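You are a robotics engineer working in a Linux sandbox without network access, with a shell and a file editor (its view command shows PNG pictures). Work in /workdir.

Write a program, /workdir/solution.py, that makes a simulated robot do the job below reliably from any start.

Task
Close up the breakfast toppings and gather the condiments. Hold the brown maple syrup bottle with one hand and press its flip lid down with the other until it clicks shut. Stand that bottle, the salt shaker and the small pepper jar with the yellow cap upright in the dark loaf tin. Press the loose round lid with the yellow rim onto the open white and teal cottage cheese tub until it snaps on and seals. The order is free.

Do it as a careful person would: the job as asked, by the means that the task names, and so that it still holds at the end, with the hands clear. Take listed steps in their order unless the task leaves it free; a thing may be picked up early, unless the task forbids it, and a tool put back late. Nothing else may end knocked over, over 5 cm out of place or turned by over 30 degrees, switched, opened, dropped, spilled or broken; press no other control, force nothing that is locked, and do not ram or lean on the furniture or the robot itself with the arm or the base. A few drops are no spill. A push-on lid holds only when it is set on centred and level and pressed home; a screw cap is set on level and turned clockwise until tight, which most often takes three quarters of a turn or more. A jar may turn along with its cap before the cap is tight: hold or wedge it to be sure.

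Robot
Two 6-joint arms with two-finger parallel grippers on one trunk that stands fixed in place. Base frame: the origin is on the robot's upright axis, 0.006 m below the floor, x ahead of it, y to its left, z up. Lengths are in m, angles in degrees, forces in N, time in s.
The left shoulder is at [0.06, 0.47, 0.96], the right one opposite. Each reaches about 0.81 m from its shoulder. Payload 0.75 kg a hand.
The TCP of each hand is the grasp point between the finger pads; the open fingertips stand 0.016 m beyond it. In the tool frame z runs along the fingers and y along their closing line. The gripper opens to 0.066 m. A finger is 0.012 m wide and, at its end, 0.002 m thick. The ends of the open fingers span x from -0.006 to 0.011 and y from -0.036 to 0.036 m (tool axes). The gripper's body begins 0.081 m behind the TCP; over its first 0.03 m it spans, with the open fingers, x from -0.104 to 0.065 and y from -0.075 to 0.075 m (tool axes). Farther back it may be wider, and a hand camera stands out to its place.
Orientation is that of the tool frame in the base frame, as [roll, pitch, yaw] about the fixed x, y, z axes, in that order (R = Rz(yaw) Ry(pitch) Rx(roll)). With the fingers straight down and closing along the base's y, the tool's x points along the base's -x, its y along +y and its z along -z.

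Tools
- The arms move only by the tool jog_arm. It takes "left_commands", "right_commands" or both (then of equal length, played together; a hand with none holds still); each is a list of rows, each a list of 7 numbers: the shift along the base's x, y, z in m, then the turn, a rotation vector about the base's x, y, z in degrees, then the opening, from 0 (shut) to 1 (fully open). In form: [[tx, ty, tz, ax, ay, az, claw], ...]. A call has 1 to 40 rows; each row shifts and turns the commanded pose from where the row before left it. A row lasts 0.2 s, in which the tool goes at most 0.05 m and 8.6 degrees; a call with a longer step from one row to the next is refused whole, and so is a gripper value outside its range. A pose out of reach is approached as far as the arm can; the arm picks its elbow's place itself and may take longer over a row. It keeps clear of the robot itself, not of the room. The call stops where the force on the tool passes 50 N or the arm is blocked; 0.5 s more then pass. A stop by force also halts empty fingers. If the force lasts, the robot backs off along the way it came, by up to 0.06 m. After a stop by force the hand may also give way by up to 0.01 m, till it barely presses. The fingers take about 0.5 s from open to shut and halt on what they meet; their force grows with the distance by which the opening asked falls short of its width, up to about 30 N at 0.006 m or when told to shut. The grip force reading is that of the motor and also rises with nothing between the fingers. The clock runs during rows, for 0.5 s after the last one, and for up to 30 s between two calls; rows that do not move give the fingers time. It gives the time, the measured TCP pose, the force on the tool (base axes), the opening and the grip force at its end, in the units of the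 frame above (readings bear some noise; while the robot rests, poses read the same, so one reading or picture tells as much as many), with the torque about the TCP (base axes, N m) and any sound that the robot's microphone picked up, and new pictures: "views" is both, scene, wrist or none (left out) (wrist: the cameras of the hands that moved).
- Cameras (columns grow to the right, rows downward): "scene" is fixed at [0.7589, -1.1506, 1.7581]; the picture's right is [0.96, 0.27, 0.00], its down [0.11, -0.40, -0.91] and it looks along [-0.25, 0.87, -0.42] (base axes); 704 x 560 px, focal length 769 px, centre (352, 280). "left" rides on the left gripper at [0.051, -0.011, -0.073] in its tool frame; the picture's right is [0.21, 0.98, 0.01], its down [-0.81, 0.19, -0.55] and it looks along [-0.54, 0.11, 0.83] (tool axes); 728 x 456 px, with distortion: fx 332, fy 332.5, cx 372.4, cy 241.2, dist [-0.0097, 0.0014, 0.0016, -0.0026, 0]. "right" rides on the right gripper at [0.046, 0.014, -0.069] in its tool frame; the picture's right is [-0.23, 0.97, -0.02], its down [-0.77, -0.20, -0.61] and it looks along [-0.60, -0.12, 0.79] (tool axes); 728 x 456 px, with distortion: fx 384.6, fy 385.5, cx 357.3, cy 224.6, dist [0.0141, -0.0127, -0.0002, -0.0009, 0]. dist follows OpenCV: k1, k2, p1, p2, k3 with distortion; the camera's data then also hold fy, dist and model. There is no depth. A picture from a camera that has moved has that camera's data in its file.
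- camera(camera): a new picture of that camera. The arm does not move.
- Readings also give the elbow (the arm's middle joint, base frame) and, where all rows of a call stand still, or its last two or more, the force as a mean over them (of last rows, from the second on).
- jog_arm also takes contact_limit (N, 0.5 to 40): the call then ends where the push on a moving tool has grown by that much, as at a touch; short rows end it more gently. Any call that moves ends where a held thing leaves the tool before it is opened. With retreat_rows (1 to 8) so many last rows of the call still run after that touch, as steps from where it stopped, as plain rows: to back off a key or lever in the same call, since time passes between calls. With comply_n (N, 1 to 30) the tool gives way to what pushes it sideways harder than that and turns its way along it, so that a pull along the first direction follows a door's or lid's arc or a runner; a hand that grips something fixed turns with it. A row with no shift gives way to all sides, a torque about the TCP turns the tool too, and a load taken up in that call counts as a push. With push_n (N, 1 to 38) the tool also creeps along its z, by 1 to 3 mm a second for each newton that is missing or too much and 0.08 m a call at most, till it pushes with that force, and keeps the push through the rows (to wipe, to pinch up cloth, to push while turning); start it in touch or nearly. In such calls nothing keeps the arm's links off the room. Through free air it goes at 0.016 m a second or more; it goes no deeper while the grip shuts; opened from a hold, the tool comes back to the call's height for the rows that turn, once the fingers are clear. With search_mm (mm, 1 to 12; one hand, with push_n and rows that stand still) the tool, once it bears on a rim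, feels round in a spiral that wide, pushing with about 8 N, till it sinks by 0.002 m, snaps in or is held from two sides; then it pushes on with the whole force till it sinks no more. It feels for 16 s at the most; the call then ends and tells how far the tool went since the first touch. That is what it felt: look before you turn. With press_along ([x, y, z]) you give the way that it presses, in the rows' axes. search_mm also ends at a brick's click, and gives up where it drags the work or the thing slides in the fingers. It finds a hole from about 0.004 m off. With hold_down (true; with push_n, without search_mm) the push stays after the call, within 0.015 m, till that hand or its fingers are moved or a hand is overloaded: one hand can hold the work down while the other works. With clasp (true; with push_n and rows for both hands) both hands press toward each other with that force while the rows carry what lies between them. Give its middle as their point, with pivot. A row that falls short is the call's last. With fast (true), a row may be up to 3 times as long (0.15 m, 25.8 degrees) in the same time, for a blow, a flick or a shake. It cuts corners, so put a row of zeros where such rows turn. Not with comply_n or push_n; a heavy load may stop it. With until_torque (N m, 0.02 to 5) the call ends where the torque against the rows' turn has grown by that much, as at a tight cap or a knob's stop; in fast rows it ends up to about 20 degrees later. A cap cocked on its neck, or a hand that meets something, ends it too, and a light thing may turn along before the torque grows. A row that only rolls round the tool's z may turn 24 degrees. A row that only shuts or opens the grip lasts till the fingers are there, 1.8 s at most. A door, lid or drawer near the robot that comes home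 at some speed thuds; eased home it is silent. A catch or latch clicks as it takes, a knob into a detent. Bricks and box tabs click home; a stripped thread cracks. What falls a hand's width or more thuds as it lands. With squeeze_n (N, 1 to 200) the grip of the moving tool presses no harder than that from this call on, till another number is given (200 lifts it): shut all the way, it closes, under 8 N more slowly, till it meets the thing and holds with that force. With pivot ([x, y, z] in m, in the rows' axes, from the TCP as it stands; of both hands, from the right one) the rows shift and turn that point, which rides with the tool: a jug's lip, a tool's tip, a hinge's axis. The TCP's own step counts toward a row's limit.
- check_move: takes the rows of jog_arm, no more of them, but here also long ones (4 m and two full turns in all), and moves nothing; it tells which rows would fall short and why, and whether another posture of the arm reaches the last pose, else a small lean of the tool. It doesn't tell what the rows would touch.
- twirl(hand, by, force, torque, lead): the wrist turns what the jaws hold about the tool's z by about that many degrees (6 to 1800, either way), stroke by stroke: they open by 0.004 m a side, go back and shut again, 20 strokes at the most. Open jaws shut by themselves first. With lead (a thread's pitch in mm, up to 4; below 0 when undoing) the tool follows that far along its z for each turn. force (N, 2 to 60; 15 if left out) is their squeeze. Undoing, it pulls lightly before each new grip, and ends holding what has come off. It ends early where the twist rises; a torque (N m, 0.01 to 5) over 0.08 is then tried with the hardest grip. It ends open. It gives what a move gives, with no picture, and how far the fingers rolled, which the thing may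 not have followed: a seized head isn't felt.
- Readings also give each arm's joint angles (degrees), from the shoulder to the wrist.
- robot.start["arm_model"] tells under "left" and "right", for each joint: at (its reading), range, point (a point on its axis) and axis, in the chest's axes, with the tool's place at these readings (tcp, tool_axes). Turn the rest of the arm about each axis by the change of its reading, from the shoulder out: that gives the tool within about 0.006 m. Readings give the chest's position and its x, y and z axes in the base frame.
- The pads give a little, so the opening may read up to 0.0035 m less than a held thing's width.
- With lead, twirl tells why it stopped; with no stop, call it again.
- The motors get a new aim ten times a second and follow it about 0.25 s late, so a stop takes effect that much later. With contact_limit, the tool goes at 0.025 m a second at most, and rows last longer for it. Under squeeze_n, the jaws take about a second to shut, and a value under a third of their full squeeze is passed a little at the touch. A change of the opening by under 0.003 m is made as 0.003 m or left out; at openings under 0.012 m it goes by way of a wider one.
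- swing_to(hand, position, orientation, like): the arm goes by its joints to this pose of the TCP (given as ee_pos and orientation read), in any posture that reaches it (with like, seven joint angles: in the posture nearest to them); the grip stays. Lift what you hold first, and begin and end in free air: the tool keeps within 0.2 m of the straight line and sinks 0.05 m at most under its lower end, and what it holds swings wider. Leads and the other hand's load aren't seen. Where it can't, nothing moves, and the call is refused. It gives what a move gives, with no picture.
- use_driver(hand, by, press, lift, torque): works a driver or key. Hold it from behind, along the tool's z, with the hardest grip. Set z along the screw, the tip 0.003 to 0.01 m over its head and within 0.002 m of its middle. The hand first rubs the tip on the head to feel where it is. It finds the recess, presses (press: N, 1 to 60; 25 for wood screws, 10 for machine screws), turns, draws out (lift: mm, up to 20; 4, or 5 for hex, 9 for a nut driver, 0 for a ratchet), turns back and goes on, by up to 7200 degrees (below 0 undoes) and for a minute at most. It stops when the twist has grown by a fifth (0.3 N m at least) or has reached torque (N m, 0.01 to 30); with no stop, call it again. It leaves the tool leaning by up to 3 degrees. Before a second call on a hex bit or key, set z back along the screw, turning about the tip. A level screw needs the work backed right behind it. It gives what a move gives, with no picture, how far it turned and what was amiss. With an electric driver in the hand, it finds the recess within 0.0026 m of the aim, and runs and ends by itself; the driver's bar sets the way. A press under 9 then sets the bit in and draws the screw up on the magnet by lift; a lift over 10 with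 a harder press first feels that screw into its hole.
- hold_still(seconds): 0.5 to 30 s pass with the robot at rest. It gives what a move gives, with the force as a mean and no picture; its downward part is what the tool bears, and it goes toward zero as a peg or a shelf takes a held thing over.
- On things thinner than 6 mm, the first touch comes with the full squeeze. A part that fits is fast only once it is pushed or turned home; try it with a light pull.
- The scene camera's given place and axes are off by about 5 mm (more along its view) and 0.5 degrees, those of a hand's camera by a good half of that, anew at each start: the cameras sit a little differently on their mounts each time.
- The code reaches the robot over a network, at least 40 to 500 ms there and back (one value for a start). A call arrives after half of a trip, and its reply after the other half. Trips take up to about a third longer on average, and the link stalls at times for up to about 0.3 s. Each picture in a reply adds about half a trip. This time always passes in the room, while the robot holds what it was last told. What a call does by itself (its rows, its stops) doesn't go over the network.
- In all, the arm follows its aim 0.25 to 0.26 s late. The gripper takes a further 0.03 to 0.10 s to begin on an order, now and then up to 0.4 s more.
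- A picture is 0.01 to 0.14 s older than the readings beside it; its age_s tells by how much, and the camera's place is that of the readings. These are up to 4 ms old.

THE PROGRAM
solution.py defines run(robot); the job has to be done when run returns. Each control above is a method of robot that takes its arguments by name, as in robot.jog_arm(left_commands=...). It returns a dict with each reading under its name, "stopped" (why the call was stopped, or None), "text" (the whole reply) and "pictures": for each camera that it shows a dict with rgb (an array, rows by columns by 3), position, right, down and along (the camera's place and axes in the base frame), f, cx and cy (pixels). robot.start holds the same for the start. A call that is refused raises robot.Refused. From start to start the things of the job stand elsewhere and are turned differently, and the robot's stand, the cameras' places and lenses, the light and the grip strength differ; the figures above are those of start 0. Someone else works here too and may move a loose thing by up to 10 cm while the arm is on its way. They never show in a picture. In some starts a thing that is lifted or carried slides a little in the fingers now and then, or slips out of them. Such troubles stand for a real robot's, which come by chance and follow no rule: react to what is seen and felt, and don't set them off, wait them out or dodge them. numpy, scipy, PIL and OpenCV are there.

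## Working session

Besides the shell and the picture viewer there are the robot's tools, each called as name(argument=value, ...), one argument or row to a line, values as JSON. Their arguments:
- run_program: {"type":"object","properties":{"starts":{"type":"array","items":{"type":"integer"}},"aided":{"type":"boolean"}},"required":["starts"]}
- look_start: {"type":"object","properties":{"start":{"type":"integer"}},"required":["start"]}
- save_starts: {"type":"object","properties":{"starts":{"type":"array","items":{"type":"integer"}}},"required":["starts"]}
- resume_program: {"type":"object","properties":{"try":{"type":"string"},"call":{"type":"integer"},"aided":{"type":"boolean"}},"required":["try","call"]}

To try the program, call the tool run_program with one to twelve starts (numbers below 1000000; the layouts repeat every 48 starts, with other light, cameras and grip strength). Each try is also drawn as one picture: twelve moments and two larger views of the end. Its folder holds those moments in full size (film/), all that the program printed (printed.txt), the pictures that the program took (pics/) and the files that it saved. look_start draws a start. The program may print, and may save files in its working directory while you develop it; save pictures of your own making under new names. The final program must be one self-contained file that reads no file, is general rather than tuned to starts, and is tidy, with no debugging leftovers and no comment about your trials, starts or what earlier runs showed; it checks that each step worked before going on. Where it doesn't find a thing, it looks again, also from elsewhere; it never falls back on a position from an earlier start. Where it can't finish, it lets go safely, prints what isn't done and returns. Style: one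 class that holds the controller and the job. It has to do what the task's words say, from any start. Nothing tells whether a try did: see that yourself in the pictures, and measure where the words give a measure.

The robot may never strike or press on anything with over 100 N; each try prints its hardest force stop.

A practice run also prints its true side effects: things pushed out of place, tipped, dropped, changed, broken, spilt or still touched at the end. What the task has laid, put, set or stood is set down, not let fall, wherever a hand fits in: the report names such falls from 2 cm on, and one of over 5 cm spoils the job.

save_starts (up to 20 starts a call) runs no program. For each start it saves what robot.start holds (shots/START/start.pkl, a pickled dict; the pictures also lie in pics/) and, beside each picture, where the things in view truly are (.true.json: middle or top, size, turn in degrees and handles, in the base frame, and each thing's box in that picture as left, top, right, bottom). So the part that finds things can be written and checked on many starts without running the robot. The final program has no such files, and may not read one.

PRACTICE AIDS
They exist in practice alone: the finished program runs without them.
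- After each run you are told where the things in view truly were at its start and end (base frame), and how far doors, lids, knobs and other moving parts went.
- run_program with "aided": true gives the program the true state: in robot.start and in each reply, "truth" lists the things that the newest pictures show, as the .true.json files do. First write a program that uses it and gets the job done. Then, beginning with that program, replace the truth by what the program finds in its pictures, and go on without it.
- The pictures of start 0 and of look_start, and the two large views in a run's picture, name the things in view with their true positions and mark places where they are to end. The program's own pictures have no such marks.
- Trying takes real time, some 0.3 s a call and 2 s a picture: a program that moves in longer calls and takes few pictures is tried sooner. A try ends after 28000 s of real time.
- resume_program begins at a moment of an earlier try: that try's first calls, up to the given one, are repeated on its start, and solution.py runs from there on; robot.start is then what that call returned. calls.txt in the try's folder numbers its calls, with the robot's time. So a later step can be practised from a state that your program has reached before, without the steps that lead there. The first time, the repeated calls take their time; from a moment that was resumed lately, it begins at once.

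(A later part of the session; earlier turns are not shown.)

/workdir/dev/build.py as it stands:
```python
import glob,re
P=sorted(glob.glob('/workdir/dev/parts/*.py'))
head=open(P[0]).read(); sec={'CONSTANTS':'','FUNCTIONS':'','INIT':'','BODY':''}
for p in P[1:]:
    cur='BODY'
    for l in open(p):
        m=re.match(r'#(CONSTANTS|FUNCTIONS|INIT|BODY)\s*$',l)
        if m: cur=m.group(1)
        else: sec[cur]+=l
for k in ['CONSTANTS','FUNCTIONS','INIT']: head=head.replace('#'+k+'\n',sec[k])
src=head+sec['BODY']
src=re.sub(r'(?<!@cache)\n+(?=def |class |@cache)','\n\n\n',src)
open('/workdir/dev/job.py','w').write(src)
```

```bash
cd /workdir && cat solution.py && ls dev dev/parts && wc -l dev/parts/*.py dev/job.py && ls runs | tail -8 && cat dev/resume.txt 2>/dev/null; cat dev/sm.sh dev/final.sh dev/devsol.sh
```

```text
import sys
sys.path.insert(0,'/workdir/dev')
from exp import go_on as run
dev:
__pycache__
ba1.py
build.py
caltest.py
caltest2.py
cl.py
cl.sh
cl2.py
common.py
crops.py
devsol.sh
ed.py
exp.py
final.sh
fit1.py
fr.py
ft.py
full.py
gap.py
job.py
kin.py
last.sh
maps.py
mont.py
off.py
ov.py
parts
parts_bak1
parts_bak2
parts_bak3
pl.py
plat.py
play.py
play2.py
plot.py
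probe.py
prof.py
pt.py
pv.py
rec.py
resume.txt
servo.py
servo2.py
servo3.py
sm.sh
st.py
sv.py
sv2.py
t1.py
t2.py
tight.py
tune.py
use.sh
vis.py

dev/parts:
00_head.py
10_motion.py
15_body.py
20_calib.py
30_map.py
40_things.py
50_plan.py
60_carry.py
70_flap.py
80_lid.py
90_job.py
   179 dev/parts/00_head.py
   100 dev/parts/10_motion.py
    39 dev/parts/15_body.py
   188 dev/parts/20_calib.py
    94 dev/parts/30_map.py
   272 dev/parts/40_things.py
   263 dev/parts/50_plan.py
   246 dev/parts/60_carry.py
    84 dev/parts/70_flap.py
   336 dev/parts/80_lid.py
   107 dev/parts/90_job.py
  1877 dev/job.py
  3785 total
055_start12
056_start12
057_start11
057_start24
057_start27
057_start37
057_start39
057_start9
/workdir/runs/053_start12/s118.pkl
for d in /workdir/runs/$1; do echo "== $d"; grep "${2:-TROUBLE\|NOTICED\|INSPECT\|PINCHPLAN\|RIGHTING\|heard}" $d/dev.txt | cut -c1-${3:-170}; done
cd /workdir/dev && python build.py && (cat job.py; printf '\n\ndef run(robot):\n    Job(robot).do()\n') > ../solution.py
cd /workdir/dev && python build.py && cp full.py ../solution.py
```

```bash
cd /workdir/dev && cat parts/00_head.py parts/10_motion.py parts/15_body.py
```

```text
"""Shut the syrup bottle and the cheese tub, and gather the condiments in the loaf tin.

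The hand cameras first survey the counter. Its speckled top ties all pictures together, which
gives the counter's height and the errors of the joints and cameras. Things are found by fitting
their outlines to the pictures, and every move is planned against what has been found.
"""
from contextlib import contextmanager
from functools import cache, partial
from itertools import combinations, product
from types import SimpleNamespace

import cv2
import numpy as np
from scipy import ndimage
from scipy.spatial.distance import cdist
from scipy.spatial.transform import Rotation

HANDS = ("left", "right")
OTHER = {"left": "right", "right": "left"}
SIDE = {"left": 1.0, "right": -1.0}
UP = np.array([0.0, 0.0, 1.0])
DEG = np.pi / 180

# The arms. Joints run from the waist to the wrist's roll.
SHOULDER = {hand: (np.array([0.06, 0.47 * SIDE[hand], 0.96]), np.eye(3)) for hand in HANDS}
UPPER_ARM, FOREARM, HAND, ELBOW_SET = 0.30585, 0.3, 0.1997, 11.23 * DEG
JOINT_LOW = np.array([-150, -95, 22, -168, -99, -168]) * DEG
JOINT_HIGH = np.array([150, 65, 165, 168, 121, 168]) * DEG
JOINT_PLAY = np.array([0, 0.85, 0.36, 0, 0, 0]) * DEG
JOINT_SAG = np.array([0, -0.9, -0.3, 0, 0, 0]) * DEG
OPENING, FINGERTIP = 0.066, 0.016

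# Unknowns of the calibration with their expected sizes. Each arm has six joint offsets, the sag
# of three joints, the shift and tilt of its foot, and the shift and turn of its camera. The scene
# camera's shift and turn and the counter's height follow.
ARM_SPREAD = np.r_[np.array([1, 0.7, 1, 3, 3, 3, 0.3, 0.3, 0.2]) * DEG, [0.003] * 3, [0.3 * DEG] * 2,
                   [0.0025] * 3, [0.2 * DEG] * 3]
SPREAD = np.r_[ARM_SPREAD, ARM_SPREAD, [0.007] * 3, [0.5 * DEG] * 3, 0.1]
UNKNOWNS = {"left": slice(0, 20), "right": slice(20, 40), "scene": slice(40, 46)}
USUAL_COUNTER = 0.86
#CONSTANTS

def require(condition, trouble):
    if not condition:
        raise RuntimeError(trouble)


def first(option):
    return option[0]


def unit(vector):
    vector = np.asarray(vector, float)
    return vector / np.linalg.norm(vector, axis=-1, keepdims=True)


def wrap(angle):
    return (angle + np.pi) % (2 * np.pi) - np.pi


def heading(angle):
    """Level unit vector(s) at an angle from the base's x axis."""
    return np.stack([np.cos(angle), np.sin(angle), np.zeros_like(angle)], -1)


def bearing(vector):
    return np.arctan2(vector[..., 1], vector[..., 0])


def rot_y(angle):
    c, s = np.cos(angle), np.sin(angle)
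    return np.array([[c, 0, s], [0, 1.0, 0], [-s, 0, c]])


def rot_z(angle):
    c, s = np.cos(angle), np.sin(angle)
    return np.array([[c, -s, 0], [s, c, 0], [0, 0, 1.0]])


def rotation(vector):
    return cv2.Rodrigues(np.asarray(vector, float))[0]


def turn_between(start, end):
    return Rotation.from_matrix(end @ start.T).as_rotvec()


def tool_axes(yaw, lean, roll=0.0):
    """Fingers down, leant forward towards the heading `yaw`, then rolled about themselves."""
    return rot_z(yaw) @ rot_y(np.pi - lean) @ rot_z(roll)


def elbow(shoulder, q):
    return shoulder[0] + UPPER_ARM * shoulder[1] @ rot_z(q[0]) @ rot_y(q[1] + ELBOW_SET)[:, 2]


def forward(shoulder, q):
    """Position and axes of the tool at the joint angles q."""
    forearm = shoulder[1] @ rot_z(q[0]) @ rot_y(q[1] + q[2])
    axes = forearm @ rot_z(q[3]) @ rot_y(q[4]) @ rot_z(q[5])
    return elbow(shoulder, q) + FOREARM * forearm[:, 2] + HAND * axes[:, 2], axes


def jacobian(shoulder, q):
    """The shift and turn of the tool for a turn of each joint."""
    position, axes = forward(shoulder, q)
    moved = (forward(shoulder, q + step) for step in 1e-5 * np.eye(6))
    return np.array([np.r_[there - position, turn_between(axes, turned)] for there, turned in moved]).T / 1e-5


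def inverse(shoulder, position, axes, bend=1):
    """Joint angles for a tool pose with the wrist bent to the side `bend`, or None."""
    wrist = (position - HAND * axes[:, 2] - shoulder[0]) @ shoulder[1]
    cosine = (wrist @ wrist - UPPER_ARM**2 - FOREARM**2) / (2 * UPPER_ARM * FOREARM)
    if abs(cosine) > 1:
        return None
    fold = np.arccos(cosine)
    lift = np.arctan2(np.hypot(*wrist[:2]), wrist[2]) - np.arctan2(
        FOREARM * np.sin(fold), UPPER_ARM + FOREARM * cosine)
    m = (shoulder[1] @ rot_z(bearing(wrist)) @ rot_y(lift + fold)).T @ axes
    s = np.sign(bend)
    q = np.array([bearing(wrist), lift - ELBOW_SET, fold + ELBOW_SET,
                  np.arctan2(s * m[1, 2], s * m[0, 2]), s * np.arccos(min(m[2, 2], 1.0)),
                  np.arctan2(s * m[2, 1], -s * m[2, 0])])
    return q if (q > JOINT_LOW).all() and (q < JOINT_HIGH).all() else None


def project(view, points):
    """Pixels (column, row) of points of the base frame; far outside for what is out of sight."""
    local = (points - view.position) @ view.axes
    depth = np.maximum(local[..., 2], 1e-4)
    x, y = np.clip(local[..., 0] / depth, -1.7, 1.7), np.clip(local[..., 1] / depth, -1.2, 1.2)
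    k1, k2, p1, p2, k3 = view.distortion
    r = x * x + y * y
    radial = 1 + r * (k1 + r * (k2 + r * k3))
    return np.stack([x * radial + 2 * p1 * x * y + p2 * (r + 2 * x * x),
                     y * radial + p1 * (r + 2 * y * y) + 2 * p2 * x * y],
                    -1) * view.lens.diagonal()[:2] + view.lens[:2, 2]


def rays(view, pixels):
    """Unit directions in the base frame along which pixels look."""
    pixels = np.asarray(pixels, float).reshape(-1, 1, 2)
    flat = cv2.undistortPoints(pixels, view.lens, view.distortion).reshape(-1, 2)
    return unit(np.c_[flat, np.ones(len(flat))]) @ view.axes.T


def on_level(origin, directions, height):
    """Where rays meet a level plane."""
    return origin + directions * (height - origin[..., 2:]) / directions[..., 2:]


def level_grid(low, high, step, height):
    x, y = np.meshgrid(np.arange(low[0], high[0], step), np.arange(low[1], high[1], step),
                       indexing="ij")
    return np.stack([x, y, np.full_like(x, height)], -1)


def sample(image, pixels):
    """The image at a two-dimensional array of pixels; zero outside."""
    return cv2.remap(image, pixels.astype(np.float32), None, cv2.INTER_LINEAR)

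#FUNCTIONS

class Job:
    """The controller of both arms and the job that they do."""

    def __init__(self, robot):
        self.robot = robot
        self.reading = robot.start
        self.heard = ""
        self.aim = {hand: self.joints(hand) for hand in HANDS}
        self.play = {hand: np.zeros(6) for hand in HANDS}
        self.opening = {hand: min(robot.start[hand + "_width"], OPENING) for hand in HANDS}
        self.errors = np.zeros(len(SPREAD))
        self.shoulder = dict(SHOULDER)
        self.views = []
        self.ties = []
#INIT

    # ---------------------------------------------------------------- moving the arms

    def joints(self, hand):
        """The joint angles as read, counted the same way for both arms."""
        q = np.delete(self.reading[hand + "_joint angles"], 2) * DEG
        q[[0, 3, 5]] *= -SIDE[hand]
        return q

    def posture(self, hand):
        """The true joint angles."""
        q = self.joints(hand)
        return q + self.joint_errors(hand, q)

    def pose(self, hand):
        return forward(self.shoulder[hand], self.posture(hand))

    def rows_for(self, hand, path, sag):
        """Rows that lead through true postures, allowing for the joints' sag and sticking."""
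        last = self.posture(hand)
        sag = self.aim[hand] - self.joints(hand) - self.play[hand] if sag is None else sag
        rows = []
        for q in path:
            moving = np.abs(q - last) > 0.08 * DEG
            self.play[hand] = np.where(moving, np.sign(q - last) * JOINT_PLAY, self.play[hand])
            last = np.where(moving, q, last)
            aim = q - self.joint_errors(hand, q) + sag + self.play[hand]
            here, here_axes = forward(SHOULDER[hand], self.aim[hand])
            there, there_axes = forward(SHOULDER[hand], aim)
            step = np.r_[there - here, turn_between(here_axes, there_axes) / DEG]
            parts = 1 + int(max(np.linalg.norm(step[:3]) / 0.049, np.linalg.norm(step[3:]) / 8.4))
            rows += [[*map(float, step / parts), float(self.opening[hand] / OPENING)]] * parts
            self.aim[hand] = aim
        return rows

    def follow(self, paths, rest=0, sag=None, **options):
        """Play paths of postures, one for each hand that moves. True if they ran to their end."""
        rows = {hand: self.rows_for(hand, path, sag) for hand, path in paths.items()}
        count = max(max(map(len, rows.values())) + rest, 1)
        for hand, own in rows.items():
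            own += [[0.0] * 6 + [float(self.opening[hand] / OPENING)]] * (count - len(own))
        for done in range(0, count, 40):
            commands = {hand + "_commands": own[done:done + 40] for hand, own in rows.items()}
            self.reading = self.robot.jog_arm(**commands, **options)
            self.heard += self.reading["text"].partition("heard:")[2].partition("\n")[0]
            if self.reading["stopped"] or "out of reach" in self.reading["text"]:
                for hand in paths:
                    self.aim[hand], self.play[hand] = self.joints(hand), np.zeros(6)
                return False
        return True

    def relax(self, hand):
        """Take back whatever push the arm exerts."""
        self.play[hand] = np.zeros(6)
        self.follow({hand: [self.posture(hand)]}, sag=JOINT_SAG)

    def joint_path(self, hand, start, end, step=0.04):
        """Postures evenly spaced in the joints, at most `step` of tool travel apart."""
        poses = [forward(self.shoulder[hand], q) for q in np.linspace(start, end, 9)]
        travel = max(max(np.linalg.norm(b[0] - a[0]), 0.32 * np.linalg.norm(turn_between(a[1], b[1])))
                     for a, b in zip(poses, poses[1:]))
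        return list(np.linspace(start, end, 2 + int(8 * travel / step))[1:])

    def straight_path(self, hand, start, position, axes=None, step=0.02):
        """Postures along a straight line of the tool, or None where the arm cannot follow it."""
        here, here_axes = forward(self.shoulder[hand], start)
        turn = np.zeros(3) if axes is None else turn_between(here_axes, axes)
        count = 1 + int(max(np.linalg.norm(position - here), 0.2 * np.linalg.norm(turn)) / step)
        path = [start]
        for part in np.arange(1, count + 1) / count:
            q = inverse(self.shoulder[hand], here + part * (position - here), rotation(part * turn) @ here_axes, start[4])
            if q is None or np.abs(q - path[-1]).max() > 30 * DEG:
                return None
            path.append(q)
        return path[1:]

    def nudge(self, hand, position, axes, tolerance):
        """A step to a pose close by, sparing the big joints, which stick the most. Empty if the tool is there."""
        q, (here, here_axes), weights = self.posture(hand), self.pose(hand), np.repeat([1, 0.04], 3)
        miss = weights * np.r_[position - here, turn_between(here_axes, axes)]
        if np.linalg.norm(miss) < tolerance:
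            return []
        slopes = weights[:, None] * jacobian(self.shoulder[hand], q)
        for used in ([0, 3, 4, 5], [0, 2, 3, 4, 5], [0, 1, 2, 3, 4, 5]):
            change = np.linalg.lstsq(slopes[:, used], miss, rcond=0.02)[0]
            if np.linalg.norm(miss - slopes[:, used] @ change) < 0.7 * tolerance:
                break
        q[used] += change
        return [q]

    def settle(self, hand, goal, tolerance):
        for _ in range(3):
            path = self.nudge(hand, *forward(self.shoulder[hand], goal), tolerance)
            if path:
                self.move(hand, path, rest=2)

    def set_fingers(self, hand, opening, rest=3, **options):
        self.opening[hand] = float(np.clip(opening, 0, OPENING))
        self.follow({hand: []}, rest, **options)
        return self.reading[hand + "_width"]
#CONSTANTS

# The hand as balls (x, y, z, radius) in the tool frame. A finger is given by cross-sections: z, its
# span in x and its span in y from the pad outwards.
FINGER = np.array([
    (x, (inner + outer) / 2, z, (outer - inner) / 2 + 0.0008)
    for z, low, high, inner, outer in (
        (0.014, -0.004, 0.008, 0.0, 0.003), (0.008, -0.007, 0.010, 0.001, 0.006),
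        (0.0, -0.011, 0.012, 0.002, 0.009), (-0.012, -0.017, 0.015, 0.003, 0.014),
        (-0.027, -0.025, 0.019, 0.004, 0.021), (-0.045, -0.034, 0.023, 0.004, 0.027),
        (-0.064, -0.030, 0.018, 0.003, 0.024))
    for x in np.linspace(low + (outer - inner) / 2, high - (outer - inner) / 2, 3)])
PALM = np.array(
    [(x, y, -0.086, 0.017) for x in (-0.021, 0.008) for y in np.linspace(-0.064, 0.064, 6)]
    + [(x, y, z, 0.018) for x, z in ((-0.092, -0.111), (-0.066, -0.121)) for y in (-0.012, 0.012)]
    + [(-0.006, 0.0, z, 0.037) for z in (-0.122, -0.16, -0.2)])
#INIT
        self.mount = {}
        for hand in HANDS:
            position, axes = forward(SHOULDER[hand], self.joints(hand))
            self.mount[hand] = (robot.start["pictures"][hand]["position"] - position) @ axes
#BODY

    def hand_balls(self, hand, opening):
        """Both fingers, the camera and the palm, in the tool frame."""
        finger = FINGER + [0, opening / 2, 0, 0]
        camera = [*(self.mount[hand] + [0.005, 0, -0.008]), 0.015]
        return np.vstack([finger, finger * [1, -1, 1, 1], camera, PALM])

    def arm_balls(self, hand, q, opening):
        """The hand, the forearm, the upper arm and the arm's foot, in the base frame."""
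        shoulder = self.shoulder[hand]
        position, axes = forward(shoulder, q)
        balls, bend = self.hand_balls(hand, opening), elbow(shoulder, q)
        balls[:, :3] = position + balls[:, :3] @ axes.T
        parts = np.arange(1, 7)[:, None] / 6
        forearm = balls[-1] + parts * ([*bend, 0.045] - balls[-1])
        upper = forearm[-1] + parts * ([*shoulder[0], 0.06] - forearm[-1])
        return np.vstack([balls, forearm, upper, [*(shoulder[0] - 0.09 * UP), 0.085]])
```

```bash
cd /workdir/dev && cat parts/20_calib.py parts/30_map.py
```

```text
    # ---------------------------------------------------------------- pictures and calibration

    @property
    def counter(self):
        return USUAL_COUNTER + self.errors[-1]

    def joint_errors(self, hand, q, errors=None):
        """By how much the true joint angles exceed those that are read."""
        e = (self.errors if errors is None else errors)[UNKNOWNS[hand]]
        upper, fore = np.sin(q[1] + ELBOW_SET), np.sin(q[1] + q[2])
        wrist = fore * np.cos(q[3]) * np.cos(q[4]) + np.cos(q[1] + q[2]) * np.sin(q[4])
        return e[:6] + [0, e[6] * (upper + 0.6 * fore), e[7] * fore, 0, e[8] * wrist, 0]

    @staticmethod
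    def true_shoulder(hand, errors):
        e = errors[UNKNOWNS[hand]]
        return SHOULDER[hand][0] + e[9:12], rotation([e[12], e[13], 0])

    def camera_pose(self, view, errors):
        """Where a picture was truly taken from, given the calibration `errors`."""
        e = errors[UNKNOWNS[view.camera]]
        position, axes = view.told
        if view.camera != "scene":
            q = view.joints[view.camera]
            read_at, read_axes = forward(SHOULDER[view.camera], q)
            true_at, true_axes = forward(self.true_shoulder(view.camera, errors),
                                         q + self.joint_errors(view.camera, q, errors))
            turn = true_axes @ read_axes.T
            position, axes = true_at + turn @ (position - read_at), turn @ axes
        return position + axes @ e[-6:-3], axes @ rotation(e[-3:])

    def make_view(self, camera, picture):
        axes = np.array([picture["right"], picture["down"], picture["along"]]).T
        view = SimpleNamespace(
            camera=camera, rgb=np.ascontiguousarray(picture["rgb"], np.uint8),
            told=(np.array(picture["position"], float), Rotation.from_matrix(axes).as_matrix()),
            lens=np.array([[picture["f"], 0, picture["cx"] - 0.5],
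                           [0, picture.get("fy", picture["f"]), picture["cy"] - 0.5], [0, 0, 1]]),
            distortion=np.array(picture.get("dist", np.zeros(5)), float),
            joints={hand: self.joints(hand) for hand in HANDS},
            widths={hand: self.reading[hand + "_width"] for hand in HANDS})
        view.position, view.axes = self.camera_pose(view, self.errors)
        view.free = self.free_range(view)
        return view

    def free_range(self, view):
        """How far a picture sees before an arm is in the way, for every fourth row and column."""
        rows, columns = np.mgrid[0:view.rgb.shape[0]:4, 0:view.rgb.shape[1]:4]
        sights = rays(view, np.stack([columns, rows], -1)).astype(np.float32)
        free = np.full(len(sights), 9, np.float32)
        for hand, q in view.joints.items():
            for ball in self.arm_balls(hand, q + self.joint_errors(hand, q), view.widths[hand]):
                distance = np.linalg.norm(ball[:3] - view.position)
                if distance > 1.2 * ball[3]:
                    width = np.arcsin(1.15 * ball[3] / distance) + 1.2 * DEG
                    behind = sights @ (ball[:3] - view.position) > distance * np.cos(width)
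                    free[behind & (free > distance)] = distance
        return cv2.morphologyEx(free.reshape(rows.shape), cv2.MORPH_OPEN, np.ones((5, 5)))

    def find_speckles(self, view):
        """Feature points of a picture, found after it is redrawn as the counter from above."""
        if view.camera == "scene":
            step, low, high = 0.002, (0.19, -0.9), (1.0, 0.9)
        else:
            reach = np.clip(1.4 * (view.position[2] - self.counter), 0.25, 0.5)
            step, low, high = 0.0012, view.position[:2] - reach, view.position[:2] + reach
            low[0], high[0] = max(low[0], PLATFORM_FRONT - 0.3 * abs(self.inward[1])), max(high[0], 0.3)
        grid = level_grid(low, high, step, self.counter)
        grey = sample(cv2.cvtColor(view.rgb, cv2.COLOR_RGB2GRAY), project(view, grid))
        mask = cv2.erode(np.uint8((cv2.medianBlur(grey, 9) > 55) & (grid @ self.inward > self.edge)), np.ones((11, 11)))
        sift = cv2.SIFT_create(2000, contrastThreshold=0.012, enable_precise_upscale=True)
        points = list({point.pt: point for point in sift.detect(grey, mask)}.values())
        for point in points:
            point.angle = 0
        points, view.looks = sift.compute(grey, points) if points else ((), None)
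        view.spots = np.array([point.pt[::-1] for point in points]).reshape(-1, 2) * step + low
        spots = np.c_[view.spots, np.full(len(points), self.counter)]
        view.sights = unit(spots - view.position) @ view.axes

    def tie(self, view, earlier, slack):
        """Record the speckles that a picture shares with earlier ones."""
        self.find_speckles(view)
        for old in earlier:
            if min(len(view.spots), len(old.spots)) < 15:
                continue
            unlike = ((view.looks**2).sum(1)[:, None] + (old.looks**2).sum(1)
                      - 2 * view.looks @ old.looks.T)
            a, b = view.spots.astype(np.float32), old.spots.astype(np.float32)
            unlike[(a**2).sum(1)[:, None] + (b**2).sum(1) - 2 * a @ b.T > slack**2] = 1e6
            rows, best = np.arange(len(a)), unlike.argmin(1)
            least = unlike[rows, best]
            mutual = least <= unlike.min(0)[best]
            unlike[rows, best] = 1e6
            rows = rows[mutual & (least < 0.6 * unlike.min(1)) & (least < 80000)]
            if len(rows) < 15:
                continue
            _, fits = cv2.findHomography(a[rows], b[best[rows]], cv2.RANSAC, 0.0015)
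            rows = rows[fits.ravel() > 0]
            if len(rows) >= 15 and a[rows].std(0).max() > 0.025:
                rows = rows[np.linspace(0, len(rows) - 1, min(len(rows), 50)).astype(int)]
                self.ties.append((view, old, view.sights[rows], old.sights[best[rows]]))

    def calibrate(self, tolerances=(2, 1, 1)):
        """Find the errors that make tied speckles fall on the same spot of the counter."""
        count = len(SPREAD)
        for tolerance in tolerances:
            normal, gradient = np.diag(SPREAD**-2.0), self.errors / SPREAD**2
            for view in self.views:
                view.slopes = self.camera_slopes(view)
            for a, b, sights_a, sights_b in self.ties:
                miss, effects, spread = 0, 0, 0.0002**2 * np.eye(2)
                for sign, view, sights in ((1, a, sights_a), (-1, b, sights_b)):
                    ray = sights @ view.axes.T
                    spot = on_level(view.position, ray, self.counter)
                    arm, run = spot - view.position, ray[:, :2] / ray[:, 2:]
                    shift = np.concatenate([np.tile(np.eye(2), (len(ray), 1, 1)), -run[..., None]], 2)
                    slope = np.concatenate([shift, np.cross(arm[:, None], shift)], 2) @ view.slopes
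                    slope[..., -1] = run
                    miss, effects = miss + sign * spot[:, :2], effects + sign * slope
                    blur = 0.7 * np.linalg.norm(arm, axis=1) / view.lens[0, 0]
                    spread = spread + blur[:, None, None]**2 * shift @ shift.transpose(0, 2, 1)
                whiten = np.linalg.inv(np.linalg.cholesky(spread))
                miss = whiten @ miss[..., None]
                trust = (1 + (miss**2).sum(1, keepdims=True) / tolerance**2)**-0.5
                effects = (trust * whiten @ effects).reshape(-1, count)
                normal += effects.T @ effects
                gradient += effects.T @ (trust * miss).ravel()
            self.errors = self.errors - np.linalg.solve(normal, gradient)
            for view in self.views:
                view.position, view.axes = self.camera_pose(view, self.errors)
        self.shoulder = {hand: self.true_shoulder(hand, self.errors) for hand in HANDS}

    def camera_slopes(self, view):
        """How the shift and turn of a camera depend on each unknown of the calibration."""
        slopes, step = np.zeros((6, len(SPREAD))), 1e-5
        for index in range(len(SPREAD))[UNKNOWNS[view.camera]]:
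            errors = self.errors.copy()
            errors[index] += step
            position, axes = self.camera_pose(view, errors)
            turn = axes @ view.axes.T
            slopes[:, index] = np.r_[position - view.position, turn[2, 1], turn[0, 2], turn[1, 0]] / step
        return slopes

    def calibrate_anew(self):
        """Calibrate roughly, then tie the pictures again as they look with that correction."""
        for slack, tolerances in ((0.2, (100, 50, 20, 10, 5, 2)), (0.02, (3, 2, 1, 1, 1))):
            self.ties = []
            for number, view in enumerate(self.views):
                self.tie(view, self.views[:number], slack)
            self.calibrate(tolerances)
        for view in self.views:
            view.free = self.free_range(view)

    def take_pictures(self, hands, scene=False):
        self.follow({hand: [] for hand in hands}, views="both" if scene else "wrist")
        return [self.make_view(*item) for item in self.reading["pictures"].items()]

    def survey(self, aside):
        """Picture the counter from above, with both arms sweeping round the bearing `aside`."""
        for number, pair in enumerate(zip(SURVEY, SURVEY[::-1])):
            paths = {}
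            for hand, (angle, radius, turn, lean, roll) in zip(HANDS, pair):
                side = SIDE[hand] * DEG
                position = SHOULDER[hand][0] + radius * heading(aside + angle * side)
                position[2] = SURVEY_HEIGHT
                axes = tool_axes(aside + (angle + turn) * side, lean * DEG, roll * side)
                paths[hand] = self.joint_path(hand, self.posture(hand), inverse(SHOULDER[hand], position, axes))
            self.follow(paths)
            self.views += self.take_pictures(HANDS, scene=number in (0, len(SURVEY) - 1))
        self.calibrate_anew()
        self.map_counter()

    def raise_hands(self):
        rise = {}
        for hand in HANDS:
            q, position = self.posture(hand), self.pose(hand)[0]
            self.opening[hand] = OPENING
            rise[hand] = (self.straight_path(hand, q, position + 0.05 * UP)
                          or self.joint_path(hand, q, q - [0, 8 * DEG, 0, 0, 0, 0]))
        self.follow(rise)
#CONSTANTS

# Survey poses of the left hand: bearing and distance from its shoulder, then turn, lean and roll.
SURVEY = ((-60, 0.3, 0, 30, -100), (-45, 0.3, -60, 30, -100), (-30, 0.2, 0, 30, -100),
          (-10, 0.4, 55, 42, -50), (-15, 0.3, 0, 15, 50), (-50, 0.52, 0, 42, 155), (0, 0.2, 0, 30, 100),
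          (45, 0.3, 0, 45, 150), (60, 0.4, 0, 30, 100), (45, 0.2, 0, 15, 50))
SURVEY_HEIGHT = 1.25
#CONSTANTS

# The map of the counter: its corners and the size of a cell. Things that are no part of the job
# are taken to be at most as high as CLUTTER_HEIGHT.
MAP_LOW, MAP_HIGH, CELL, CLUTTER_HEIGHT = np.array([-0.05, -1.15]), np.array([0.9, 1.15]), 0.0025, 0.09
#FUNCTIONS

def blur(image, width):
    return cv2.GaussianBlur(image, (0, 0), width)


def on_map(layer, points):
    """A layer of the counter's map at any number of points."""
    cells = np.rint((points[..., :2] - MAP_LOW) / CELL).astype(int)
    return layer[cells[..., 0].clip(0, layer.shape[0] - 1), cells[..., 1].clip(0, layer.shape[1] - 1)]

#INIT
        self.grey = {}
        self.clutter = None
        self.inward, self.edge = heading(0.0), PLATFORM_FRONT
#BODY

    # ---------------------------------------------------------------- the counter

    def find_bare(self, views, grid):
        """For each view, the cells of the map in which it sees the bare counter.

        Those have the counter's colour, and speckles that lie alike in a view from elsewhere.
        """
        layers, window = [], (9, 9)
        for view in views:
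            pixels, sight = project(view, grid), unit(grid - view.position).astype(np.float32)
            seen = (sample(view.free, pixels / 4) > 8) & (sight[..., 2] < -0.3)
            colour = sample(blur(view.rgb.astype(np.float32), 0.6), pixels)
            light = np.log(colour.mean(2) + 20)
            slope = np.array(np.gradient(blur(light, 0.7) - blur(light, 2.5)))
            slope *= seen / np.sqrt((slope**2).sum(0) + 0.003**2)
            layers.append(SimpleNamespace(seen=seen, slope=slope, run=sight[..., :2] / sight[..., 2:],
                                          colour=cv2.medianBlur(colour, 5), likeness=0 * light))
        for a, b in combinations(layers, 2):
            if (a.seen & b.seen).sum() > 500:
                xx, yy = (cv2.blur(both, window) for both in a.slope * b.slope)
                xy = cv2.blur(a.slope[0] * b.slope[1] + a.slope[1] * b.slope[0], window)
                likeness = (xx + yy - cv2.magnitude(xx - yy, xy)) * (cv2.magnitude(*cv2.split(a.run - b.run)) > 0.2)
                a.likeness, b.likeness = np.maximum(a.likeness, likeness), np.maximum(b.likeness, likeness)
        for camera in UNKNOWNS:
            colours = np.vstack([layer.colour[layer.likeness > 0.6]
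                                 for view, layer in zip(views, layers) if view.camera == camera])
            self.grey[camera] = np.median(colours, 0) if len(colours) > 500 else np.full(3, 140, np.float32)
        bare = []
        for view, layer in zip(views, layers):
            tint = layer.colour / self.grey[view.camera]
            fits = ((blur(layer.likeness, 1.5) > 0.38) & (np.ptp(tint, axis=2) < 0.2)
                    & (np.abs(tint.mean(2) - 0.95) < 0.45))
            bare.append(cv2.morphologyEx(fits.astype(np.uint8), cv2.MORPH_OPEN, np.ones((7, 7))))
        return bare

    def map_counter(self):
        """Find how high things may stand in each cell of the map, and the counter's front edge."""
        grid = level_grid(MAP_LOW, MAP_HIGH, CELL, self.counter)
        bare = self.find_bare(self.views, grid)
        heights = np.full(grid[::2, ::2].shape[:2], CLUTTER_HEIGHT, np.float32)
        for height in np.arange(CLUTTER_HEIGHT - 0.015, -0.001, -0.015):
            points = grid[::2, ::2] + height * UP
            heights[sum(on_map(own, on_level(view.position, points - view.position, self.counter))
                        for view, own in zip(self.views, bare)) > 1] = max(height, 0)
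        self.clutter = cv2.resize(cv2.medianBlur(heights, 3), grid.shape[1::-1], interpolation=cv2.INTER_NEAREST)
        self.find_edge(grid)

    def find_edge(self, grid):
        """Find the front edge roughly as the border of the bare cells, then as a step to the dark."""
        labels, _ = ndimage.label(ndimage.binary_opening(self.clutter < 0.001, np.ones((9, 9))))
        spots = grid[labels == np.bincount(labels[labels > 0]).argmax()][::7]
        angles = np.arange(-60, 61) * DEG
        depths = spots @ heading(angles).T
        edges = np.percentile(depths, 0.5, axis=0)
        best = (depths < edges + 0.03).sum(0).argmax()
        angle, edge = angles[best], edges[best]
        anchor = spots[depths[:, best] < edge + 0.01].mean(0)
        for reach in (1, 0.2):
            turns, shifts = (part.ravel() * reach for part in np.mgrid[-1:1:21j, -1:1:21j])
            inward = heading(angle + 2.5 * DEG * turns)[:, None]
            centres = anchor + 0.025 * shifts[:, None, None] * inward
            points = centres + np.cross(UP, inward) * np.linspace(-0.7, 0.7, 140)[:, None]
            step = np.zeros(len(points))
            for view in self.views:
                if (view.position - anchor) @ heading(angle) > 0:
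                    light = np.minimum(view.rgb[..., 1] / self.grey[view.camera][1], 0.9).astype(np.float32)
                    inner, outer = (sample(light, project(view, points + side * (0.001 + 0.002 * reach) * inward))
                                    for side in (1, -1))
                    step += ((inner - outer) * (inner * outer > 0)).sum(1)
            anchor, angle = centres[step.argmax(), 0], bearing(inward[step.argmax(), 0])
        self.inward = heading(angle)
        self.edge = anchor @ self.inward
```

```bash
cd /workdir/dev && cat parts/40_things.py
```

```text
#CONSTANTS

# Colours as ranges of log brightness, log red/green and log green/blue, relative to the counter.
COLOURS = {None: ((0, 0, 0), (0, 0, 0)), "white": ((0.0, -0.18, -0.16), (2, 0.06, 0.02)),
           "pale": ((-0.45, -0.15, -0.15), (0.35, 0.08, 0.05)), "grey": ((-2, -0.15, -0.15), (0.05, 0.1, 0.1)),
           "dark": ((-1.1, -0.08, -0.16), (-0.27, 0.08, 0.03)),
           "yellow": ((-0.5, -0.02, 0.25), (2, 0.25, 3)), "orange": ((-0.6, 0.2, 0.35), (2, 0.6, 3)),
           "brown": ((-1.0, 0.08, 0.03), (0, 0.5, 1))}

# Shapes as rings from the foot up: height, half length and half width in mm, squareness, whether the
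# ring shows as an edge, and the colour from there to the next ring.
SHAPES = {
    "tin": ((2, 117, 52, 20, True, "dark"), (70, 130, 66, 20, False, None), (74, 134.7, 70, 16, True, None),
            (75.5, 126, 61.5, 24, True, "dark")),
    "bottle": ((2, 37, 23.5, 2.6, True, None), (45, 37.5, 23.5, 2.6, False, "brown"),
               (108, 38.8, 24.2, 2.6, False, "brown"), (157, 18.5, 18.5, 2, False, None),
               (164, 20, 20, 2, True, "orange"), (178, 20, 20, 2, True, "orange")),
    "tub": ((1, 38.5, 38.5, 2, True, None), (15, 40, 40, 2, False, "white"), (118, 48.3, 48.3, 2, True, "white")),
    "lid": ((1, 52.2, 52.2, 2, True, "yellow"), (9, 52, 52, 2, True, "yellow"), (8.2, 41.5, 41.5, 2, True, None),
            (8.2, 36.5, 36.5, 2, True, "white")),
    "upturned lid": ((1, 52, 52, 2, True, "yellow"), (10, 52.2, 52.2, 2, True, None), (9.9, 50, 50, 2, False, None),
                     (2, 48, 48, 2, False, "yellow")),
    "jar": ((4, 22, 22, 2, True, None), (78, 22.8, 22.8, 2, False, None), (92, 21, 21, 2, True, "yellow"),
            (110.5, 20.3, 20.3, 2, True, "yellow")),
    "salt": ((3, 18, 18, 2, True, "pale"), (57, 17.5, 17.5, 2, True, "grey"), (74, 17.5, 17.5, 2, True, "grey"),
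             (85, 17.8, 17.8, 2, True, None), (92, 9, 9, 2, False, None)),
    "flap": ((-4, 20, 20, 2, True, "orange"), (4, 20, 20, 2, True, "orange"))}
SHAPES["shut bottle"] = (*SHAPES["bottle"][:-1], (186.5, 20, 20, 2, True, "orange"))

# Half length, half width and height of the things, which grow with the workplace: these are their
# sizes on a counter of the height FULL_SCALE.
SIZES = {"tin": (0.1347, 0.07, 0.0755), "bottle": (0.0388, 0.0248, 0.1793), "tub": (0.0483, 0.0483, 0.1178),
         "lid": (0.0528, 0.0528, 0.0103), "jar": (0.0232, 0.0232, 0.1115), "salt": (0.0227, 0.0227, 0.0948)}
FULL_SCALE, TIN_FLOOR = 0.928, 0.005
HINGE = np.array([0, 0.0199, 0.1803])
#FUNCTIONS

def mesh(thing):
    shut = thing.name == "bottle" and thing.flap < 10 * DEG
    return shape_mesh("shut " * int(shut) + "upturned " * thing.upturned + thing.name)


@cache
def shape_mesh(name):
    """Rings of points over a shape, with its normals and its directions round and up."""
    rings, circle = SHAPES[name], heading(np.arange(0.5, 40) * np.pi / 20)
    rings = ((rings[0][0], 1, 1, 2, False, rings[0][5]), *rings, (rings[-1][0], 1, 1, 2, False, None))
    loops = [(circle / np.linalg.norm(circle, power, axis=1)[:, None] * [x, y, 0] + z * UP) / 1000
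             for z, x, y, power, _, _ in rings]
    rows = []
    for low, high, below, above in zip(loops, loops[1:], rings, rings[1:]):
        count = round(np.linalg.norm(high - low, axis=1).mean() / (0.004 + rings[1][1] / 12000))
        parts = [((step + 0.5) / count, False, below[5]) for step in range(count)]
        for part, crease, colour in parts + [(0, True, None)] * below[4] + [(1, True, None)] * above[4]:
            points = low + part * (high - low)
            around = unit(np.roll(points, -1, 0) - np.roll(points, 1, 0))
            rows.append((points, np.cross(around, high - low), around, unit(high - low), crease, COLOURS[colour]))
    return [np.array(column) for column in zip(*rows)]


def outline(thing, eye):
    """What an eye sees of a thing, in the thing's own frame: edges with their directions, and spots
    with their colours."""
    points, normals, around, upward, crease, colour = mesh(thing)
    facing = (((eye - thing.position) @ thing.axes / thing.size - points) * normals).sum(2)
    onward = np.roll(facing, -1, 1)
    rim, front = (facing * onward < 0) & ~crease[:, None], (facing > 0) & crease[:, None]
    part = (facing[rim] / (facing[rim] - onward[rim]))[:, None]
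    sides = points[rim] + part * (np.roll(points, -1, 1)[rim] - points[rim])
    creases, once = np.unique(points[front].round(5), axis=0, return_index=True)
    rows, columns = np.nonzero((facing > 0) & colour.any((1, 2))[:, None])
    chosen = np.linspace(0, len(rows) - 1, min(len(rows), 47)).astype(int)
    return (np.vstack([sides, creases]), np.vstack([upward[rim], around[front][once]]),
            points[rows[chosen], columns[chosen]], colour[rows[chosen]])


def edge_layers(image):
    """Cosine and sine of twice the edges' direction, scaled by how much an edge stands out."""
    x, y = cv2.Scharr(image, -1, 1, 0, scale=1 / 32), cv2.Scharr(image, -1, 0, 1, scale=1 / 32)
    xx, yy, xy = (cv2.transform(both, np.ones((1, 3))) for both in (x * x, y * y, x * y))
    strength = 0.5 * (xx + yy) + blur(xx + yy, 2.5) + 0.03**2
    return blur(cv2.merge([(yy - xx) / strength, -2 * xy / strength]), 0.8)


def flap_pose(bottle, angle):
    """The middle and the axes of the bottle's flip lid when it stands open by an angle."""
    axes = bottle.axes @ rotation([-angle, 0, 0])
    return bottle.position + bottle.size[2] * (bottle.axes @ HINGE + axes @ [0, -0.0207, 0.0025]), axes


def changed(record, **changes):
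    return SimpleNamespace(**{**vars(record), **changes})


def fit_of(thing):
    return thing.fit


def middle(thing):
    return thing.position + mesh(thing)[0][-1, 0, 2] / 2 * thing.size[2] * thing.axes[:, 2]


def tub_top(tub):
    return tub.position + tub.size[2] * SIZES["tub"][2] * UP


def tilt(thing):
    return np.arccos(np.clip(thing.axes[2, 2], -1, 1))


def moved(thing, shift=0.0, turn=np.eye(3), pivot=None):
    """A thing shifted, and turned about a pivot or its middle."""
    pivot = middle(thing) if pivot is None else pivot
    return changed(thing, position=pivot + turn @ (thing.position - pivot) + shift, axes=turn @ thing.axes)

#INIT
        self.things = {}
        self.random = np.random.default_rng(0)
#BODY

    # ---------------------------------------------------------------- finding things

    def rate(self, thing, views, grain, positions, frames):
        """How well poses near a thing's own fit the pictures, seen `grain` metres to a pixel.

        Gives for each pose the summed fit and how many views' worth of the thing was in sight.
        """
        fit, sight = np.zeros((2, len(positions)))
        for view in views:
            limit = np.array(view.rgb.shape[1::-1])
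            distance = np.linalg.norm(middle(thing) - view.position)
            corners = project(view, thing.position + mesh(thing)[0][::3, ::10] * thing.size @ thing.axes.T)
            if (sample(view.free, corners / 4) > distance).mean() < 0.2:
                continue
            edges, directions, spots, colours = outline(thing, view.position)
            pixels = project(view, positions[:, None] + np.vstack([edges, spots]) @ frames.swapaxes(-1, -2))
            ends = project(view, thing.position + np.array([edges, edges + 0.001 * directions]) * thing.size @ thing.axes.T)
            slants = heading(2 * bearing(ends[1] - ends[0]))[:, :2]
            shrink = max(1.0, grain * view.lens[0, 0] / distance)
            low = np.clip(pixels.min(0).min(0) - 6 * shrink, 0, limit - 40).astype(int)
            high = np.clip(pixels.max(0).max(0) + 6 * shrink, low + 40, limit).astype(int)
            size = np.ceil((high - low) / shrink).astype(int)
            image = cv2.resize(view.rgb[low[1]:high[1], low[0]:high[0]], size, interpolation=cv2.INTER_AREA)
            image = np.log((blur(image / self.grey[view.camera], 0.6) + 0.15) / 1.15)
            seen, count = sample(view.free, pixels / 4) > distance, len(edges)
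            pixels = (pixels - low + 0.5) * size / (high - low) - 0.5
            along = (sample(edge_layers(image), pixels[:, :count]) * slants).sum(2)
            fit += (along * seen[:, :count]).mean(1)
            sight += seen[:, :count].mean(1)
            if len(spots):
                red, green, blue = cv2.split(sample(image, pixels[:, count:]))
                tint = np.array([(red + green + blue) / 3, red - green, green - blue])
                inside = np.minimum(tint - colours.T[:, :1], colours.T[:, 1:] - tint).min(0)
                fit += 0.15 * (np.clip(inside / 0.04, -1, 1) * seen[:, count:]).mean(1)
        return fit, sight

    def refine(self, thing, views, shift, turn, grains, stretch=0.0, pivot=None):
        """Improve a thing's pose and size by trying random changes of about the given sizes."""
        spread = np.r_[shift, turn, stretch, stretch]
        for grain in grains:
            centre = middle(thing) if pivot is None else pivot
            changes = self.random.normal(size=(60, 8)) * spread
            changes = np.vstack([changes, -changes])
            turns = Rotation.from_rotvec(changes[:, 3:6]).as_matrix()
            fit, _ = self.rate(thing, views, grain, centre + turns @ (thing.position - centre) + changes[:, :3],
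                               turns @ thing.axes * thing.size * np.exp(changes[:, None, [6, 6, 7]]))
            best = changes[np.argsort(-fit)[:14]]
            step, spread = best.mean(0), 0.3 * spread + 0.7 * np.sqrt((best**2).mean(0))
            size = np.clip(thing.size * np.exp(step[[6, 6, 7]]), *np.array([0.88, 1.12]) * self.counter / FULL_SCALE)
            thing = changed(moved(thing, step[:3], rotation(step[3:6]), centre), size=size)
        return self.judge(thing, views)

    def judge(self, thing, views):
        fit, sight = self.rate(thing, views, 0.0015, thing.position[None], thing.axes * thing.size)
        return changed(thing, fit=fit[0] / (sight[0] + 0.2 * max(len(views), 1)**0.5), sight=sight[0])

    def unhidden(self, views, thing):
        """The views with those parts struck out in which other things stand before a thing."""
        result = []
        for view in views:
            free = view.free.copy()
            for other in self.things.values():
                nearer = (np.linalg.norm((other.position - view.position)[:2])
                          < np.linalg.norm((thing.position - view.position)[:2]))
                if (other.position[2] > thing.position[2] + 0.08 or nearer and other.name not in (thing.name, "tin", "lid")
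                        and thing.position[2] < other.position[2] + 0.08):
                    pixels = project(view, other.position + mesh(other)[0] * other.size @ other.axes.T)
                    cv2.fillConvexPoly(free, cv2.convexHull(np.int32(pixels.reshape(-1, 2) / 4)), 0)
            result.append(changed(view, free=free))
        return result

    def over_counter(self, points, margin=0.0):
        return points @ self.inward > self.edge + margin

    def support(self, name, points):
        """The height at which a thing would rest at some points."""
        height = np.where(self.over_counter(points), self.counter, PLATFORM_TOP)
        if name == "tin":
            return height
        tin = self.things["tin"]
        inside = (np.abs((points - tin.position) @ tin.axes) < tin.size * SIZES["tin"])[..., :2].all(-1)
        if name == "lid":
            top = tub_top(self.things["tub"])
            height = np.where(np.linalg.norm((points - top)[..., :2], axis=-1) < 0.035, top[2] - 0.004, height)
        return np.where(inside, self.counter + TIN_FLOOR, height)

    def search(self, thing, views, allowed, stretch=0.0):
        """The place among the allowed cells of the map where a thing fits best, resting as it does now."""
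        length, width, height = SIZES[thing.name]
        grain = 0.002 + 0.045 * length
        yaws = np.linspace(0, np.pi, max(1, round(2 * (length - width) / grain - 2)), endpoint=False)
        if np.sin(tilt(thing)) > 0.2:
            grain = 0.0045
            yaws = np.arange(0, 2 * np.pi, 6 * grain / max(height, 2 * length))
        spots = level_grid(MAP_LOW, MAP_HIGH, 1.7 * grain, middle(thing)[2] - self.support(thing.name, middle(thing)))
        spots = spots[on_map(allowed, spots)]
        spots[:, 2] += self.support(thing.name, spots)
        tiles = spots[:, :2] // (0.04 + 14 * grain)
        found = [self.judge(thing, views)]
        for tile in np.unique(tiles, axis=0):
            own, guesses = spots[(tiles == tile).all(1)], []
            clear = self.unhidden(views, moved(thing, own.mean(0) - middle(thing)))
            for yaw in yaws:
                guess = moved(thing, own.mean(0) - middle(thing), rot_z(yaw))
                positions = guess.position + own - own.mean(0)
                fit, sight = self.rate(guess, clear, grain, positions, guess.axes * thing.size)
                fit /= sight + 1
                guesses.append(changed(guess, position=positions[fit.argmax()], fit=fit.max()))
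            found.append(max(guesses, key=fit_of))
        found.sort(key=fit_of, reverse=True)
        return max((self.fit_resting(guess, views, stretch, True) for guess in found[:8]
                    if guess.fit >= 0.6 * found[0].fit - 0.1), key=fit_of)

    def fit_resting(self, thing, views, stretch=0.0, turn=False):
        """Fit a thing where it rests: its place and, if asked, its size and how it is turned."""
        length, width, _ = SIZES[thing.name]
        turn = turn and (length != width or np.sin(tilt(thing)) > 0.2)
        return self.refine(thing, self.unhidden(views, thing), (0.004, 0.004, 0), (0, 0, turn * min(0.007 / length, 0.18)),
                           np.geomspace(0.002 + 0.03 * length, 0.001, 9), stretch)

    def find_flap(self, bottle, views):
        """The bottle turned so that its hinge is where the open flip lid shows, with that lid's angle."""
        def flap(turn, angle, grain):
            guess = changed(bottle, axes=bottle.axes @ rot_z(turn * DEG), flap=angle * DEG)
            position, axes = flap_pose(guess, guess.flap)
            lid = changed(bottle, name="flap", position=position, axes=axes)
            fit, sight = self.rate(lid, views, grain, position[None], axes * lid.size)
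            return fit[0] / (sight[0] + 0.3), turn, angle, guess

        _, turn, angle, _ = max(flap(turn, angle, 0.004) for turn in (0, 180) for angle in range(6, 151, 12))
        for step in (6, 3, 1.5):
            _, turn, angle, best = max(flap(turn + a * step, angle + b * step, 0.0005 * step)
                                         for a, b in product((-1, 0, 1), repeat=2))
        if angle < 12:
            return changed(bottle, flap=max(angle, 1) * DEG)
        return best

    def find_things(self):
        """Search the map's taken cells within the arms' reach for all things of the job."""
        grid = level_grid(MAP_LOW, MAP_HIGH, CELL, self.counter)
        reach = np.min([np.linalg.norm((grid - SHOULDER[hand][0])[..., :2], axis=2) for hand in HANDS], 0)
        depth = CELL * ndimage.distance_transform_edt(ndimage.maximum_filter(self.clutter, 9))
        allowed = (reach < 0.78) & self.over_counter(grid, 0.015) & (depth < 0.15)
        self.things = {}
        for name, (_, width, _) in SIZES.items():
            guess = SimpleNamespace(name=name, position=self.counter * UP + (self.edge + 0.01) * self.inward, axes=np.eye(3),
                                    size=np.full(3, self.counter / FULL_SCALE), flap=2.0 * (name == "bottle"), upturned=False)
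            thing = self.search(guess, self.views, allowed & (depth > max(0.8 * width - 0.02, 0)),
                                0.04 if name == "salt" else 0.01)
            self.things[name] = changed(thing, usual=thing.fit)
            allowed &= np.linalg.norm(grid - thing.position, axis=2) > width + 0.01
        self.things["bottle"] = self.find_flap(self.things["bottle"], self.views)
```

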